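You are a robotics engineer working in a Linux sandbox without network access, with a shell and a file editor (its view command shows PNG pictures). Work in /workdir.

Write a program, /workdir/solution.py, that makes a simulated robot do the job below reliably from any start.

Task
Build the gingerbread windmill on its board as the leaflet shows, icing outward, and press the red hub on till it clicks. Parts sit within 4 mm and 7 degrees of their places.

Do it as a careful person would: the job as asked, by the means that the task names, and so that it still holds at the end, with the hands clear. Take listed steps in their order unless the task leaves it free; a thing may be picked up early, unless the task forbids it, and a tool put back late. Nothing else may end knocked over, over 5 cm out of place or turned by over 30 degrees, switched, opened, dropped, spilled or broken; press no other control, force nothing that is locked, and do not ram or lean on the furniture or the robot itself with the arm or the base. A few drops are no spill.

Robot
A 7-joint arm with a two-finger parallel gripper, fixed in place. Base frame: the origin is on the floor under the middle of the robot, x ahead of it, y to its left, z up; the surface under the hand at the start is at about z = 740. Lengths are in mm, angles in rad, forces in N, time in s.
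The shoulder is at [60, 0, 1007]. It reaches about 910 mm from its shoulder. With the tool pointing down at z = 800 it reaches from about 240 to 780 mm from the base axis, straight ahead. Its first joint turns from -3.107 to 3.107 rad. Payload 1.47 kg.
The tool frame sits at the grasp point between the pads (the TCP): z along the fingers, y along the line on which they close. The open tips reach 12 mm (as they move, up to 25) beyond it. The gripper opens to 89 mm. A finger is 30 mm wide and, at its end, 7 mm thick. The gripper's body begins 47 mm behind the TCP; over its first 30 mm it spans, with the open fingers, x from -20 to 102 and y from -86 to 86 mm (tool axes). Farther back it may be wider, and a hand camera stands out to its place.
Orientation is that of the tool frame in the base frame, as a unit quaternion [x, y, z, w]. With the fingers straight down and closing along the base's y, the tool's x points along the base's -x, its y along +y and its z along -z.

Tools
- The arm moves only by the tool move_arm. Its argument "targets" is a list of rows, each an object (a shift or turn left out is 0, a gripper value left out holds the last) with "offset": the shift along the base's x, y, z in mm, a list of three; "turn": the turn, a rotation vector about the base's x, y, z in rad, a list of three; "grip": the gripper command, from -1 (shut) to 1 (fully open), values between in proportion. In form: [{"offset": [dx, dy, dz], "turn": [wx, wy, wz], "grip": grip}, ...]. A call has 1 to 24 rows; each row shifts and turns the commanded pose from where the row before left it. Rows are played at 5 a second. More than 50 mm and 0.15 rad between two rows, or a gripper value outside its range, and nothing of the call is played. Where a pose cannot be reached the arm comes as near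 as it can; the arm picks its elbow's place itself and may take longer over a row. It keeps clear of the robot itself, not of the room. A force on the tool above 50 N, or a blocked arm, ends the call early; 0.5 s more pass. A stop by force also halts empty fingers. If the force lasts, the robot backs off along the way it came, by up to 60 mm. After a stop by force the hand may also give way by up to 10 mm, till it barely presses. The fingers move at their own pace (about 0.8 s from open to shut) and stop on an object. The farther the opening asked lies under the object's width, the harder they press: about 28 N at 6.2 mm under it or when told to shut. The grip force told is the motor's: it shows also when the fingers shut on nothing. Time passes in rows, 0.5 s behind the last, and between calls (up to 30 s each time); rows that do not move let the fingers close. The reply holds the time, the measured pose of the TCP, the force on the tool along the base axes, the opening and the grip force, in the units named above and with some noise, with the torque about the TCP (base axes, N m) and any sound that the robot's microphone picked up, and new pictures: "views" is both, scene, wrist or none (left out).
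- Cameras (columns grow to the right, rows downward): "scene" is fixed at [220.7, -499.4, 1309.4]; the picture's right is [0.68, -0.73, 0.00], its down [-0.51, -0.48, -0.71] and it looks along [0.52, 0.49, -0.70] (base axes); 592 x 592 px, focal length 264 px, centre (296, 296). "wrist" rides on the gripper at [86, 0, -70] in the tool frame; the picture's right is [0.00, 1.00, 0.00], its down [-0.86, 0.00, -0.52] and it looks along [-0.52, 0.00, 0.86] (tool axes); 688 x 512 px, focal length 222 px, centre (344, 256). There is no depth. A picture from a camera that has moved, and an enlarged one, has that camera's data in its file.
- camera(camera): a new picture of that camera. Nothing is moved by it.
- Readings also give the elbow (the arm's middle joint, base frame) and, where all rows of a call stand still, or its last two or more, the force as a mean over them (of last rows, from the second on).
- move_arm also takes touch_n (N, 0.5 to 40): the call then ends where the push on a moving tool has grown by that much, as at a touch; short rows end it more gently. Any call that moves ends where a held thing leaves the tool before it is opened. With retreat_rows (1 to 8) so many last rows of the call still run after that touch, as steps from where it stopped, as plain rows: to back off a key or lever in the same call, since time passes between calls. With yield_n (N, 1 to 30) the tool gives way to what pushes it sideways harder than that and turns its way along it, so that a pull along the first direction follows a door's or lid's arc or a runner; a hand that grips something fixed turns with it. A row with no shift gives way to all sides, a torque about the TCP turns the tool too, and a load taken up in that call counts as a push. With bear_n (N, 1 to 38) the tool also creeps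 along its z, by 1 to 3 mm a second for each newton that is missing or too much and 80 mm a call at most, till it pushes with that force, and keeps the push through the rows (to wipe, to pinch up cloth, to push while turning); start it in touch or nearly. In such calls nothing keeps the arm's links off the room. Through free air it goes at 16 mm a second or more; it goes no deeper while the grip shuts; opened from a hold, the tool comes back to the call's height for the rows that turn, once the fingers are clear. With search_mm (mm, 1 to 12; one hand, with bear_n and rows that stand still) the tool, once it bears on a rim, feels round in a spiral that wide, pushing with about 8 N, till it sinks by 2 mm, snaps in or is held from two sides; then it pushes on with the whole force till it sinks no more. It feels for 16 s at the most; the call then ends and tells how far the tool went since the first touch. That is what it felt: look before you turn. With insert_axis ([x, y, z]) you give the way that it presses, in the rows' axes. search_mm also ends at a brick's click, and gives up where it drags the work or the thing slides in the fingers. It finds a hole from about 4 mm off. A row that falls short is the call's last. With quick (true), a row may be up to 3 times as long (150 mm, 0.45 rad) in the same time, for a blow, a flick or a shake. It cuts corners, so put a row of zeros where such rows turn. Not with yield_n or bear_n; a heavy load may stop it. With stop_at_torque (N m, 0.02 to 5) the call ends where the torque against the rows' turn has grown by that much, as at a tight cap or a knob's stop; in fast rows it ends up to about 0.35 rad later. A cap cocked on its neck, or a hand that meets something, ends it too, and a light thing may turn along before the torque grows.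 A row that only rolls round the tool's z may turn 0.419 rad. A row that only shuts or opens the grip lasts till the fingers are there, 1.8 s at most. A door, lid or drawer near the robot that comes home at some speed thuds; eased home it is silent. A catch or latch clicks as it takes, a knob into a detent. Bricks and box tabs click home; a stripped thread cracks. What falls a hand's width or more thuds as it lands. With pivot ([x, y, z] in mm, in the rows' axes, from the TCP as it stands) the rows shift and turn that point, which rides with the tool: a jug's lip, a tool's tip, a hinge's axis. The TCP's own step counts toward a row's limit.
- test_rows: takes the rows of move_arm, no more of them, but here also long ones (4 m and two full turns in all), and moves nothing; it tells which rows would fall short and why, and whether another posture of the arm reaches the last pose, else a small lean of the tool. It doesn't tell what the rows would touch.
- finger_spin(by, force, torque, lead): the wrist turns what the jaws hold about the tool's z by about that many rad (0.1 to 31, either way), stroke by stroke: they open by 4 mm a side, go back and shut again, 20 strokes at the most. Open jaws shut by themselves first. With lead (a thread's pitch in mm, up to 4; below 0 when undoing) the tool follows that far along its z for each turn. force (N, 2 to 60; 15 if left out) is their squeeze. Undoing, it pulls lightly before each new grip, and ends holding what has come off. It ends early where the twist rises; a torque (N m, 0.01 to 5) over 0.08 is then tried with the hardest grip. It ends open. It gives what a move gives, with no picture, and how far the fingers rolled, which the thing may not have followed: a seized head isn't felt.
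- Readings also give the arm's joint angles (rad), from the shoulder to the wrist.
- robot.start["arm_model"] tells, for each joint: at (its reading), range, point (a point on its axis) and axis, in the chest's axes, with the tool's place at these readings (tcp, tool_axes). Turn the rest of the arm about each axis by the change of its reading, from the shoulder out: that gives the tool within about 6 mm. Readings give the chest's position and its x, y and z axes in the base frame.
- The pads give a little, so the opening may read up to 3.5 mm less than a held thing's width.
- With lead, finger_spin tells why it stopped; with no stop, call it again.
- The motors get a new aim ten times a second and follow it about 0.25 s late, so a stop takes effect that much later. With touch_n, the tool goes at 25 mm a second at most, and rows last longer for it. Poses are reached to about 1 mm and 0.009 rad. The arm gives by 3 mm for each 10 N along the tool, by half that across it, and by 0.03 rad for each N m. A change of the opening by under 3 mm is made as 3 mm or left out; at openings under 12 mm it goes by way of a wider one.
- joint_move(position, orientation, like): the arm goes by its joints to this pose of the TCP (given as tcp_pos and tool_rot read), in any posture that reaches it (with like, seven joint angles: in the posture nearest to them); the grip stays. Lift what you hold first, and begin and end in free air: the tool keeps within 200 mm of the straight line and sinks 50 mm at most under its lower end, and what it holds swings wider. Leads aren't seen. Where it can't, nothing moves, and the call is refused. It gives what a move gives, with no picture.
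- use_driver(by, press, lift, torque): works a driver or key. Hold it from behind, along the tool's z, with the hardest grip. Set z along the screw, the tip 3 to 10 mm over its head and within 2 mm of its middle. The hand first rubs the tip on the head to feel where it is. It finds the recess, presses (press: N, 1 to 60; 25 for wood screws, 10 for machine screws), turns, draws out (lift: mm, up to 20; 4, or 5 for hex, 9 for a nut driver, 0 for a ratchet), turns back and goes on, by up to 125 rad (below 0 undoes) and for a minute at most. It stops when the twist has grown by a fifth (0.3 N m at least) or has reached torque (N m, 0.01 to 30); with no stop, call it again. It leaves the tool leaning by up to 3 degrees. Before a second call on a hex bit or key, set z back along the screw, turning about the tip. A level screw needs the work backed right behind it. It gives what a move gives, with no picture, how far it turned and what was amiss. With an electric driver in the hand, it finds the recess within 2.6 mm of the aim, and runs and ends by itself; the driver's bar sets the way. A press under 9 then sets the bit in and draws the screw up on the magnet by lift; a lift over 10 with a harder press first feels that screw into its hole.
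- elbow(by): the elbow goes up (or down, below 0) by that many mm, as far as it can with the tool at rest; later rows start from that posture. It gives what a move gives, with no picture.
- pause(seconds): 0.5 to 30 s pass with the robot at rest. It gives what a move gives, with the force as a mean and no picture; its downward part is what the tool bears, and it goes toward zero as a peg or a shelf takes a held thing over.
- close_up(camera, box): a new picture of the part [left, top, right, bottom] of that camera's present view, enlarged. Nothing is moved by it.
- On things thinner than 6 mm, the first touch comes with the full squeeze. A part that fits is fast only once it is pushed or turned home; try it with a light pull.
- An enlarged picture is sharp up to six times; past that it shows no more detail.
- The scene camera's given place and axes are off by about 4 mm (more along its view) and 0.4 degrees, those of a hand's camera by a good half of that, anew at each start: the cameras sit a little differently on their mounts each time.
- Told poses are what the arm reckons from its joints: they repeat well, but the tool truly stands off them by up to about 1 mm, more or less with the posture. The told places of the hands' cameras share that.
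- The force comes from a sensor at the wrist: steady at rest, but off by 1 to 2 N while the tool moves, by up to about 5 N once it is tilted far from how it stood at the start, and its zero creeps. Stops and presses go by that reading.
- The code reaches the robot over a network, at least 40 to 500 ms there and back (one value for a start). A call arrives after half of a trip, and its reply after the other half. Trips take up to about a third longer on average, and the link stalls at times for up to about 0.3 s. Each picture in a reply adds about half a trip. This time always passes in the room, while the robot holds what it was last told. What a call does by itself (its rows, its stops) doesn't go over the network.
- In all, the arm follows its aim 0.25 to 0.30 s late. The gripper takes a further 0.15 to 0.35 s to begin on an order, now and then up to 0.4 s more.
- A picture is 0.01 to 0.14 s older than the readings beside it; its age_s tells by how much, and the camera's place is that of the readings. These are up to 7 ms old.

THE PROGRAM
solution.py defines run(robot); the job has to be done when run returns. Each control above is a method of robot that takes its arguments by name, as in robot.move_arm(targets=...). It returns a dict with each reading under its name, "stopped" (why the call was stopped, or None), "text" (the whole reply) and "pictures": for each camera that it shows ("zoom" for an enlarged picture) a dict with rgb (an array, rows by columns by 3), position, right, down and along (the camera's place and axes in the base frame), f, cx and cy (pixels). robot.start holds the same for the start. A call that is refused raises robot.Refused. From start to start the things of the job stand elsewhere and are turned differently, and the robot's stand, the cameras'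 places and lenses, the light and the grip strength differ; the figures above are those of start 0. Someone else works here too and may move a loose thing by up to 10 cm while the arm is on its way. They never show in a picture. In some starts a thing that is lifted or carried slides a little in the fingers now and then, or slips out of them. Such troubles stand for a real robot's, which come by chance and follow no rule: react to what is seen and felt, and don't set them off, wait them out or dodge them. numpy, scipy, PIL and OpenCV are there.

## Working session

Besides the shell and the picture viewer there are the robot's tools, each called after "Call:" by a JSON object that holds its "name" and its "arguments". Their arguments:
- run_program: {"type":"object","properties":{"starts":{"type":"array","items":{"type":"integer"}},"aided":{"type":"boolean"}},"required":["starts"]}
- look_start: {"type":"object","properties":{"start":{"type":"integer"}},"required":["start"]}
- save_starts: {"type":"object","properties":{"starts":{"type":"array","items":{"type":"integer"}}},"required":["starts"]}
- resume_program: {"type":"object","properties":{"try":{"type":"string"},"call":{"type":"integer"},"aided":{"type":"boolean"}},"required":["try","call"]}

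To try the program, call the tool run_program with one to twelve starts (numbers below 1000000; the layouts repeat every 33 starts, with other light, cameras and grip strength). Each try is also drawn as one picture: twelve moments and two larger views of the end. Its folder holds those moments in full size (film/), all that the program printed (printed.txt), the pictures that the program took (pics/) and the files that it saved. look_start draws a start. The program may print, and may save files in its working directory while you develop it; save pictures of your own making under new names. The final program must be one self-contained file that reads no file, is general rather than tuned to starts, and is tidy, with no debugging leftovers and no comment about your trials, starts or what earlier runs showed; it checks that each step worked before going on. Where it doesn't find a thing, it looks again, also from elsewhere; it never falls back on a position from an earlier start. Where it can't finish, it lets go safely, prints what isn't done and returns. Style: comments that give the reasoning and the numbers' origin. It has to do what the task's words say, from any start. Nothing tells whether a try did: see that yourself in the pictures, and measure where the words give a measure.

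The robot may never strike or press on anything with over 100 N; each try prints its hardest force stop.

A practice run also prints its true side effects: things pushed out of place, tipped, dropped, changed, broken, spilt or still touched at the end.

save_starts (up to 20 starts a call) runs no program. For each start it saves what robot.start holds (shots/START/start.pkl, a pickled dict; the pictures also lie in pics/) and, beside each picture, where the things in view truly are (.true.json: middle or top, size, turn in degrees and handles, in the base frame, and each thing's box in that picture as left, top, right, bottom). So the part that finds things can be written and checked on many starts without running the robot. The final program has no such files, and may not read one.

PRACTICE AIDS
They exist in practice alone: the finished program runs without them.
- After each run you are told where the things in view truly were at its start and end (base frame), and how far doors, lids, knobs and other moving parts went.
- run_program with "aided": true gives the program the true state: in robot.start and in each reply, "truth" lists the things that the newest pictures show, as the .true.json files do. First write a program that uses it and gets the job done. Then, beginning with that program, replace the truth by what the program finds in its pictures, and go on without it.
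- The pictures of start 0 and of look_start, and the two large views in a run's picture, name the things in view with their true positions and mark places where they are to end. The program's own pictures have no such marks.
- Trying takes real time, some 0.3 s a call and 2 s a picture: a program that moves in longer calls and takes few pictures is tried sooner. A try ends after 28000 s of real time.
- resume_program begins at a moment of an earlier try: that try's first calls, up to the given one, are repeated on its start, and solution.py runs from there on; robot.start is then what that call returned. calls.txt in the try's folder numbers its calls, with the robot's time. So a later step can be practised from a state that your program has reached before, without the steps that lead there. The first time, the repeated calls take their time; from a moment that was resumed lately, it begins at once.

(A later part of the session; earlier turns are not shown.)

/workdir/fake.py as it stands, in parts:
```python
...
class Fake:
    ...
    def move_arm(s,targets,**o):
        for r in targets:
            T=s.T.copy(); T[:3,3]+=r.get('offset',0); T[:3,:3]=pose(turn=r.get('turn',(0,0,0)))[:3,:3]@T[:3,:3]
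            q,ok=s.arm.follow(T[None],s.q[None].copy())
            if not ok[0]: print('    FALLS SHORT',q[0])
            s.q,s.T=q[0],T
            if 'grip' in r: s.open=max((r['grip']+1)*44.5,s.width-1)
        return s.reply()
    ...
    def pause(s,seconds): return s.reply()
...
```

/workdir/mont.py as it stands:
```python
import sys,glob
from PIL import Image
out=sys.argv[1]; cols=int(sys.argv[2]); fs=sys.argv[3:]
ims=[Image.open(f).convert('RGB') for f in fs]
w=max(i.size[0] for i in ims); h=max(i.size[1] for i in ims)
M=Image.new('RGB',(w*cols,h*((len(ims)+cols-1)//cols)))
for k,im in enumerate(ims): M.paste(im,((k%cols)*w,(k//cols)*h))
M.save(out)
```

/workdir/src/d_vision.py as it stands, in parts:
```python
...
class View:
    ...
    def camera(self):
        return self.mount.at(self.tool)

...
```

```bash
cd /workdir; cut -c1-200 runs/024_start4/printed.txt | grep -v "fit[0-9]* #\(670\)" | head -70; grep -n "move_arm F" runs/023_start4/printed.txt | cut -c1-150
```

```text
 LOCATE sack near [264. 412. 740.] #559
  fit1 #570 sack[2.5 -0.9 -1.1 0.1 -0.6 0.4] | sup sack 0.74/638 c0.98 0.5s
  fit2 #570 sack[0.0 -0.0 -0.0 -0.0 -0.0 0.0] | sup sack 0.74/635 c0.98 0.5s
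  fit3 #570 sack[-2.7 2.7 2.5 -1.2 7.5 -0.0] | sup sack 0.22/503 c0.91 0.5s
  fit4 #570 sack[-0.6 0.5 -0.1 0.1 1.0 0.0] | sup sack 0.22/505 c0.91 0.5s
  fit5 #570 sack[-1.8 0.5 -1.1 -2.6 -1.2 -0.0] | sup sack 0.19/403 c0.79 0.5s
  fit6 #570 sack[-0.2 -0.0 0.1 -0.3 0.3 0.0] | sup sack 0.19/399 c0.79 0.5s
 LOCATE sack near [112. 388. 740.] #570
  fit7 #580 sack[0.0 -3.9 0.6 0.5 -0.2 1.3] | sup sack 0.81/655 c0.94 0.4s
  fit8 #580 sack[0.0 -0.0 0.0 -0.0 -0.0 0.3] | sup sack 0.81/655 c0.94 0.4s
  fit9 #580 sack[4.6 4.4 5.4 -2.6 5.0 2.4] | sup sack 0.22/517 c0.59 0.4s
  fit10 #580 sack[0.1 0.4 0.1 -0.2 -0.4 0.3] | sup sack 0.22/513 c0.59 0.4s
  fit11 #580 sack[-0.5 5.1 4.3 4.5 -6.1 0.3] | sup sack 0.15/449 c0.42 0.4s
  fit12 #580 sack[0.1 1.0 0.1 0.7 -0.3 0.1] | sup sack 0.15/451 c0.42 0.4s
== sack at call 581 t 893
 take sack g 0.46 at [ 2.    0.   34.72] depth 30 cost 0.00 tilt 20 q [1.1  0.49 0.   1.91 0.01 1.09 0.04]
  fit13 #586 sack[-0.1 0.3 -0.2 0.0 0.1 0.3] | sup sack 0.86/129 c0.94 0.1s
 put right sack cost 0.45 tilt 20 q [0.25 0.15 0.11 2.5  0.77 0.39 1.47]
  fit14 #595 board[-1.0 -0.4 0.2 -0.0 0.0 -0.0] | sup board 0.74/1855 c0.98 gable 0.85/257 c0.90 0.5s
  fit15 #599 board[-1.0 -0.2 0.1 -0.1 0.0 0.1]; point[-1.0 -0.1 0.0 -0.0 -0.6 0.1]; hold[-0.5 0.1 0.4 0.0 -0.1 -0.0] | sup sack 0.59/155 c0.72 board 0.85/2898 c0.98 1.0s
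  fit16 #599 hold[-0.6 0.4 0.5 0.1 -0.6 -0.0] | sup sack 0.62/156 c0.72 0.3s
  fit17 #599 hold[0.0 0.3 0.0 0.1 -0.1 -0.0] | sup sack 0.65/159 c0.72 0.3s
  fit18 #599 hold[0.0 0.2 0.0 0.1 0.1 -0.0] | sup sack 0.65/157 c0.72 0.3s
   #603 move_arm F [0.  0.2 0.2] open 25.3 stopped in row 5: TOUCH
   left -0.2 open 25.3
  fit19 #608 sack[1.0 -0.6 -0.2 -0.0 0.1 0.0] | sup sack 0.92/206 c0.94 board 0.86/3130 c0.99 1.0s
  fit20 #608 sack[1.1 -0.7 -0.1 -0.3 -0.1 -0.2] | sup sack 0.91/207 c0.95 0.3s
== left sack at call 609 t 949
 take sack g 0.66 at [ 7.72  0.   35.83] depth 27 cost 0.00 tilt 20 q [ 1.48  0.33 -0.01  2.18 -0.05  0.96 -0.09]
  fit21 #615 sack[-0.2 0.2 -0.2 -0.0 0.2 0.5] | sup sack 0.94/130 c0.90 0.1s
   #618 move_arm F [-0.1 -0.5 -0.1] open 33.6 stopped in row 1: the held thing left the tool; the commanded pose is now the measured one
Trying again: the jaws have missed the sack
 LOCATE sack near [108. 388. 759.] #620
  fit22 #631 sack[0.1 0.1 0.3 -0.1 1.3 0.0] | sup sack 0.73/666 c0.89 0.4s
  fit23 #631 sack[-0.0 0.0 0.0 0.0 0.1 0.0] | sup sack 0.73/667 c0.89 0.4s
  fit24 #631 sack[0.3 -0.4 0.4 1.4 -0.1 0.1] | sup sack 0.73/667 c0.89 0.4s
  fit25 #631 sack[0.0 0.0 0.0 0.1 -0.0 0.0] | sup sack 0.73/669 c0.89 0.4s
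  fit26 #631 sack[8.1 -1.8 0.8 2.8 0.6 0.0] | sup sack 0.17/209 c0.21 0.3s
  fit27 #631 sack[0.3 -0.2 0.0 0.4 -0.0 -0.0] | sup sack 0.17/214 c0.22 0.3s
  fit28 #631 sack[-3.6 -3.5 1.0 0.5 1.3 -1.3] | sup sack 0.73/670 c0.89 0.4s
  fit29 #631 sack[-0.0 -0.0 0.0 -0.0 0.1 -0.2] | sup sack 0.73/670 c0.89 0.4s
  fit30 #631 sack[1.4 7.1 4.7 -6.6 3.9 1.8] | sup sack 0.21/510 c0.57 0.4s
  fit31 #631 sack[-0.0 1.5 -0.2 -1.0 0.3 0.1] | sup sack 0.21/506 c0.57 0.4s
  fit32 #631 sack[-0.3 -0.4 1.2 8.3 -5.7 0.2] | sup sack 0.15/509 c0.37 0.4s
  fit33 #631 sack[-0.0 0.0 -0.1 0.2 0.1 0.0] | sup sack 0.15/506 c0.37 0.4s
== left sack at call 632 t 993
 take sack g 0.66 at [ 7.72  0.   35.83] depth 27 cost 0.00 tilt 20 q [ 1.45  0.33 -0.    2.18 -0.01  0.97 -0.09]
  fit34 #637 sack[0.2 0.6 -0.1 0.0 0.1 -0.7] | sup sack 0.63/129 c0.83 0.1s
 put left sack cost 0.27 tilt 20 q [0.47 0.08 0.05 2.6  0.86 0.33 1.53]
  fit35 #645 board[-0.0 0.5 0.0 0.0 -0.0 0.0] | sup board 0.71/1690 c0.99 gable 0.94/779 c0.84 0.6s
  fit36 #649 hold[-1.3 0.2 1.4 -0.0 -0.1 -0.0] | sup sack 0.55/185 c0.71 board 0.84/2375 c0.98 1.1s
  fit37 #649 hold[-1.6 0.4 1.7 0.1 -0.8 -0.1] | sup sack 0.58/180 c0.72 0.4s
  fit38 #649 hold[0.0 0.3 -0.0 -0.0 0.1 -0.0] | sup sack 0.58/181 c0.72 0.4s
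  fit39 #649 hold[1.8 -0.2 -2.4 -0.1 -5.4 0.1] | sup sack 0.44/168 c0.69 0.4s
  fit40 #649 hold[1.5 0.1 -0.4 -0.1 1.8 0.0] | sup sack 0.45/162 c0.71 0.4s
  fit41 #649 hold[1.6 0.3 -0.4 0.1 -1.8 -0.0] | sup sack 0.34/165 c0.68 0.4s
  fit42 #649 hold[-0.7 -0.1 -1.4 -0.1 6.2 0.1] | sup sack 0.38/151 c0.66 0.4s
  fit43 #649 hold[4.5 -0.0 -2.0 0.1 4.0 -0.0] | sup sack 0.36/165 c0.65 0.4s
  fit44 #649 hold[-3.0 0.1 2.7 0.0 -4.7 -0.0] | sup sack 0.36/187 c0.61 0.4s
   left -0.3 open 23.7
  fit45 #658 sack[0.9 0.5 0.0 0.1 -0.3 -0.1] | sup sack 0.63/239 c0.89 board 0.85/2713 c0.98 1.2s
  fit46 #658 sack[1.4 0.6 0.0 0.5 -1.2 -0.0] | sup sack 0.67/239 c0.89 0.4s
  fit47 #658 sack[-0.1 -0.0 -0.0 -0.1 0.1 -1.2] | sup sack 0.67/247 c0.89 0.4s
== inspect at call 659 t 1041
The windmill is built, and the hub has clicked.
BUILT right wall [0.4 0.1 0.1] 0; left wall [0.4 1. 0.2] 0; back gable [0.9 1.5 1. ] 0; front gable [0.6 1.2 0.1] 1; axle [ 0.3 -0.2 0.1] 1; sail [ 0.1 -0.5 -1.5] 1; hub [ 0.4 -0.6 -1.3] 1; right roof
END call 671 t 1069.9
20:   #60 move_arm F [ 0.9 -0.4  0.4] open 6.7 stopped in row 5: TOUCH
30:   #87 move_arm F [0.  0.1 0.2] open 6.7 stopped in row 5: TOUCH
40:   #122 move_arm F [-0.1  0.1  0. ] open 6.7 stopped in row 6: TOUCH
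50:   #154 move_arm F [-0.2 -0.5  0.3] open 6.4 stopped in row 5: TOUCH
84:   #250 move_arm F [ 0.4 -0.1  0.6] open 16.8 stopped in row 4: TOUCH
95:   #277 move_arm F [-0.5 -0.8 -0.5] open 23.7 stopped in row 4: TOUCH
124:   #358 move_arm F [ 0.4 -0.8  0.4] open 6.7 stopped in row 4: TOUCH
207:   #595 move_arm F [1.3 0.2 2.9] open 25.3 None
214:   #603 move_arm F [ 0.2 -0.1 -0.1] open 24.0 heard: thud | stopped in row 8: the held thing left the tool; the commanded pose is now the measured
```

```bash
cd /workdir; sed -n '610,622p' runs/024_start4/calls.txt | tr '\n' ';'; cat > solution.py <<'E'
def run(robot):
    def say(r): print(r['t'], r['opening'], r['finger_force'], r['ft_force'], r['stopped'], r.get('heard'))
    say(robot.start)
    robot.close_up(camera='wrist', box=[230, 200, 458, 400])
    for o in (34, 30, 26.5):
        say(robot.move_arm(targets=[dict(grip=o/44.5-1)]))
        say(robot.pause(seconds=0.5))
    robot.close_up(camera='wrist', box=[230, 200, 458, 400])
    say(robot.move_arm(targets=[dict(grip=38/44.5-1)]))
E
```

```text
610 958.1 s move_arm;611 961.8 s move_arm;612 964.8 s joint_move;613 965.8 s move_arm;614 966.8 s pause;615 966.9 s close_up;616 968.0 s move_arm;617 971.2 s move_arm;618 973.4 s move_arm;619 974.7 s move_arm;620 976.9 s move_arm;621 978.1 s move_arm;622 979.6 s joint_move;
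```

Call:
{"name": "resume_program", "arguments": {"try": "024_start4", "call": 617}}

```text
start 4: the program ran to its end; ended at 980 s after 9 calls; force stops 0; side effects: none; picture: runs/025_start4/film.png
truly, at the start (base frame, mm): iced windmill board middle [492.0, 255.0, 750.0], turned -44.0 degrees; gingerbread wall middle [251.0, 589.0, 798.0], turned -40.0 degrees; gingerbread gable middle [296.0, 662.0, 823.0], turned -40.0 degrees; gingerbread roof middle [365.0, 492.0, 785.0], turned -40.0 degrees; forked gingerbread tree middle [177.0, 541.0, 784.0], turned -40.0 degrees; pointed gingerbread tree middle [253.0, 476.0, 794.0], turned -40.0 degrees; gingerbread fence middle [329.0, 411.0, 769.0], turned -40.0 degrees; marzipan sack middle [107.0, 388.0, 759.0], turned -27.0 degrees; gingerbread wall middle [761.0, 141.0, 798.0], turned -43.0 degrees; gingerbread gable middle [875.0, 36.0, 823.0], turned -43.0 degrees; gingerbread roof middle [817.0, -27.0, 785.0], turned -43.0 degrees; forked gingerbread tree middle [707.0, 75.0, 784.0], turned -43.0 degrees; pointed gingerbread tree middle [774.0, -103.0, 794.0], turned -43.0 degrees; gingerbread fence middle [713.0, -155.0, 769.0], turned -43.0 degrees; marzipan sack middle [266.0, 411.0, 767.0], turned 149.0 degrees; gingerbread sail cross middle [422.0, 555.0, 822.0], turned -40.0 degrees
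truly, at the end (base frame, mm): iced windmill board middle [492.0, 255.0, 750.0], turned -44.0 degrees; gingerbread wall middle [538.0, 253.0, 804.0], turned 46.0 degrees; gingerbread roof middle [537.0, 255.0, 882.0], turned 46.0 degrees; pointed gingerbread tree middle [600.0, 211.0, 800.0], turned -134.0 degrees; gingerbread fence middle [514.0, 129.0, 775.0], turned 137.0 degrees; marzipan sack middle [108.0, 388.0, 759.0], turned -27.0 degrees; gingerbread wall middle [489.0, 300.0, 804.0], turned -134.0 degrees; gingerbread gable middle [539.0, 303.0, 829.0], turned 136.0 degrees; gingerbread roof middle [491.0, 300.0, 882.0], turned -134.0 degrees; forked gingerbread tree middle [444.0, 363.0, 790.0], turned 136.0 degrees; pointed gingerbread tree middle [445.0, 363.0, 800.0], turned -134.0 degrees; gingerbread fence middle [366.0, 272.0, 775.0], turned -44.0 degrees; marzipan sack middle [457.0, 174.0, 773.0], turned -16.0 degrees; gingerbread sail cross middle [468.0, 230.0, 871.0], turned 136.0 degrees; striped ridge stick middle [514.0, 277.0, 913.0], turned -44.0 degrees; red hub sweet middle [459.0, 220.0, 871.0], turned -43.0 degrees
971.2 37.6 0.0 [0.2, -0.1, 0.4] None None
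972.6 33.6 0.0 [0.2, -0.2, 0.4] None None
973.7 33.6 0.0 [0.2, -0.2, 0.5] None None
975.0 29.6 0.1 [0.2, -0.3, 0.4] None None
976.0 29.6 0.1 [0.2, -0.1, 0.5] None None
977.4 25.6 11.0 [0.2, -0.2, 0.5] None None
978.5 26.9 0.2 [0.1, 0.1, 0.4] None None
979.8 38.1 0.0 [0.2, 0.1, 0.4] None None
```

```bash
cd /workdir; cut -c1-220 runs/022_start0/printed.txt | tail -40; cat s5.py; grep -n "== sack" -A14 runs/023_start1/printed.txt | cut -c1-200
```

```text
== sack at call 486 t 823
 take sack g 0.97 at [ 0.77  0.   35.97] depth 31 cost 0.00 tilt 35 q [ 0.92  0.26 -0.01  2.34 -0.09  1.14 -0.08]
  fit1 #492 sack[2.8 -1.2 -0.2 -0.0 0.0 0.2] | sup sack 0.92/132 c0.84 0.1s
29 28.9 0.1 28.9 0.0 [-0.5, 0.1, -0.4]
28 28.5 1.0 28.5 0.7 [-0.6, 0.3, -0.4]
27.5 27.8 0.5 27.8 0.8 [-0.7, 0.1, -0.3]
27 26.6 1.1 26.6 0.8 [-0.6, 0.2, -0.2]
26.5 25.5 1.9 25.5 1.4 [-0.6, 0.3, 0.1]
26 25.9 1.2 25.9 1.2 [-0.6, 0.4, -0.3]
25 25.2 2.6 25.2 2.7 [-0.6, 0.4, -0.3]
Traceback (most recent call last):
  File "solution.py", line 1870, in run
    script(job)
  File "solution.py", line 1891, in script
    job.take(part, way.grasp, way.pick)
  File "solution.py", line 1839, in g
    return f(self, *a, **k)
  File "solution.py", line 1605, in take
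    rig.jaws(0)
  File "solution.py", line 1889, in probe
    raise Trouble('x')
<run_path>.Trouble: x

BUILT right wall [0.7 0.9 0.1] 0; left wall [0.7 0.6 0.1] 1; front gable [0.4 1.9 0.5] 1; back gable [0.8 1.6 0.3] 0; axle [ 1.3 -2.1 -0.4] 1; sail [ 2.3 -0.6 -2. ] 1; hub [ 1.9 -4.4 -2. ] 1; right roof [1. 0.2 0.7] 0; l
END call 524 t 880.5
def script(job):
    rig = job.rig
    part, seat, way = job.choose([s for s in STEPS[-1] if s.name not in job.built])
    jaws = rig.jaws
    def probe(op):
        if op > 0: return jaws(op)
        for o in (29, 28, 27.5, 27, 26.5, 26, 25):
            jaws(o); a = DEV['last']['finger_force']; r = rig.robot.pause(seconds=1); print(o, rig.opening, a, r['opening'], r['finger_force'], r['ft_force'])
            if o in (28, 25): rig.picture(apply(part.at(), part.solid.corners * 1.5))
            jaws(33)
        raise Trouble('x')
    rig.jaws = probe
    job.take(part, way.grasp, way.pick)
199:== sack at call 555 t 922
200- take sack g 0.40 at [ 1.66  0.   33.79] depth 31 cost 0.63 tilt 20 q [1.47 0.47 0.17 2.15 0.37 0.23 2.31]
201-  fit119 #561 sack[2.2 0.4 -0.1 0.0 0.0 -0.1] | sup sack 0.24/101 c0.83 0.1s
202-   #564 move_arm F [ 1.2 -1.5  5.1] open 38.1 None
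203-   #565 move_arm F [ 1.  -1.1  2.3] open 25.2 stopped in row 1: the held thing left the tool; the commanded pose is now the measured one
204- put right sack cost 0.56 tilt 20 q [0.61 0.56 0.06 1.8  0.25 1.04 0.66]
205-  fit120 #572 board[-0.3 2.0 0.9 -0.1 0.2 -0.0]; scene[-0.7 2.0 -0.8 0.0 0.1 -0.1]; hold[0.1 0.0 0.0 -0.0 -0.1 0.0] | sup sack 0.15/111 c0.65 board 0.83/2396 c0.99 1.1s
206-  fit121 #572 hold[-4.0 0.1 -6.9 0.1 0.2 -0.0] | sup sack 0.61/100 c0.71 0.3s
207-  fit122 #572 hold[-0.0 0.1 0.0 0.1 -0.1 -0.0] | sup sack 0.59/95 c0.71 0.3s
208- PRESENT
209-ution.py", line 1840, in g
210-    return f(self, *a, **k)
211-  File "solution.py", line 1655, in present
212-    return self.observe(seat, part)
213-  File "solution.py", line 1625, in observe
```

```bash
cd /workdir; cat > solution.py <<'E'
def run(robot):
    def say(r): return '%.1f:%.1f/%.1f%s' % (r['t'] % 100, r['opening'], r['finger_force'], '!' if r['stopped'] else '')
    def j(o): return robot.move_arm(targets=[dict(grip=o/44.5-1)])
    for seq in ((30, 26.5), (31, 27.5), (29.5, 26), (29, 25.5), (28.5, 25), (28, 24.5)):
        out = [say(j(o)) for o in seq]
        out += [say(robot.camera(camera='wrist')) for _ in range(3)]
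        out += [say(robot.pause(seconds=0.5)) for _ in range(3)]
        print(seq, *out, say(j(34)))
    print(robot.test_rows(targets=[dict(offset=[0,0,1])]).keys())
E
python3 mont.py v/a.png 2 runs/025_start4/pics/*zoom.png; ls runs/025_start4/pics
```

```text
675_zoom.json
675_zoom.png
682_zoom.json
682_zoom.png
```

Call:
{"name": "resume_program", "arguments": {"try": "024_start4", "call": 617}}

```text
start 4: the program crashed; ended at 974 s after 3 calls; force stops 0; side effects: gm sack0 is still touched; picture: runs/026_start4/film.png
truly, at the start (base frame, mm): iced windmill board middle [492.0, 255.0, 750.0], turned -44.0 degrees; gingerbread wall middle [251.0, 589.0, 798.0], turned -40.0 degrees; gingerbread gable middle [296.0, 662.0, 823.0], turned -40.0 degrees; gingerbread roof middle [365.0, 492.0, 785.0], turned -40.0 degrees; forked gingerbread tree middle [177.0, 541.0, 784.0], turned -40.0 degrees; pointed gingerbread tree middle [253.0, 476.0, 794.0], turned -40.0 degrees; gingerbread fence middle [329.0, 411.0, 769.0], turned -40.0 degrees; marzipan sack middle [107.0, 388.0, 759.0], turned -27.0 degrees; gingerbread wall middle [761.0, 141.0, 798.0], turned -43.0 degrees; gingerbread gable middle [875.0, 36.0, 823.0], turned -43.0 degrees; gingerbread roof middle [817.0, -27.0, 785.0], turned -43.0 degrees; forked gingerbread tree middle [707.0, 75.0, 784.0], turned -43.0 degrees; pointed gingerbread tree middle [774.0, -103.0, 794.0], turned -43.0 degrees; gingerbread fence middle [713.0, -155.0, 769.0], turned -43.0 degrees; marzipan sack middle [266.0, 411.0, 767.0], turned 149.0 degrees; gingerbread sail cross middle [422.0, 555.0, 822.0], turned -40.0 degrees
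truly, at the end (base frame, mm): iced windmill board middle [492.0, 255.0, 750.0], turned -44.0 degrees; gingerbread wall middle [538.0, 253.0, 804.0], turned 46.0 degrees; gingerbread roof middle [537.0, 255.0, 882.0], turned 46.0 degrees; pointed gingerbread tree middle [600.0, 211.0, 800.0], turned -134.0 degrees; gingerbread fence middle [514.0, 129.0, 775.0], turned 137.0 degrees; marzipan sack middle [108.0, 388.0, 759.0], turned -27.0 degrees; gingerbread wall middle [489.0, 300.0, 804.0], turned -134.0 degrees; gingerbread gable middle [539.0, 303.0, 829.0], turned 136.0 degrees; gingerbread roof middle [491.0, 300.0, 882.0], turned -134.0 degrees; forked gingerbread tree middle [444.0, 363.0, 790.0], turned 136.0 degrees; pointed gingerbread tree middle [445.0, 363.0, 800.0], turned -134.0 degrees; gingerbread fence middle [366.0, 272.0, 775.0], turned -44.0 degrees; marzipan sack middle [457.0, 174.0, 773.0], turned -16.0 degrees; gingerbread sail cross middle [468.0, 230.0, 871.0], turned 136.0 degrees; striped ridge stick middle [514.0, 277.0, 913.0], turned -44.0 degrees; red hub sweet middle [459.0, 220.0, 871.0], turned -43.0 degrees
Traceback (most recent call last):
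  File "solution.py", line 6, in run
    out += [say(robot.camera(camera='wrist')) for _ in range(3)]
            ~~~^^^^^^^^^^^^^^^^^^^^^^^^^^^^^^
  File "solution.py", line 2, in say
    def say(r): return '%.1f:%.1f/%.1f%s' % (r['t'] % 100, r['opening'], r['finger_force'], '!' if r['stopped'] else '')
                                             ~^^^^^
KeyError: 't'
```

View /workdir/v/a.png

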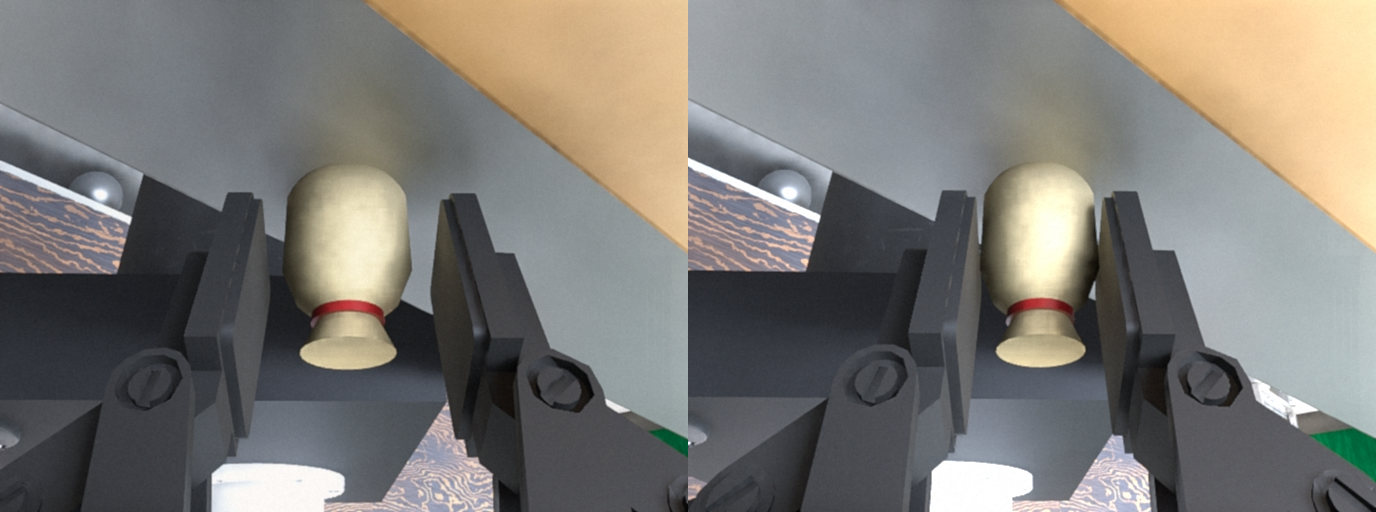

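```bash
cd /workdir; ls; wc -l src/*.py
```

```text
cal0.pkl
dev2.py
devh.py
ed.py
fake.py
leaflets.pkl
lib.py
mk.py
mont.py
old
pics
rf.py
runs
s1.py
s2.py
s3.py
s4.py
s5.py
shots
solution.py
src
start0
t1.py
t10.py
t11.py
t12.py
t2.py
t3.py
t4.py
t5.py
t6.py
t7.py
t8.py
t9.py
tl.py
v
vis.py
    83 src/a_math.py
    92 src/b_solid.py
    20 src/c_tint.py
   294 src/d_vision.py
   193 src/e_kit.py
   139 src/f_arm.py
   251 src/g_rig.py
   132 src/h_find.py
   148 src/i_grasp.py
   204 src/j_survey.py
    78 src/k_seats.py
   391 src/l_job.py
    20 src/m_run.py
  2045 total
```

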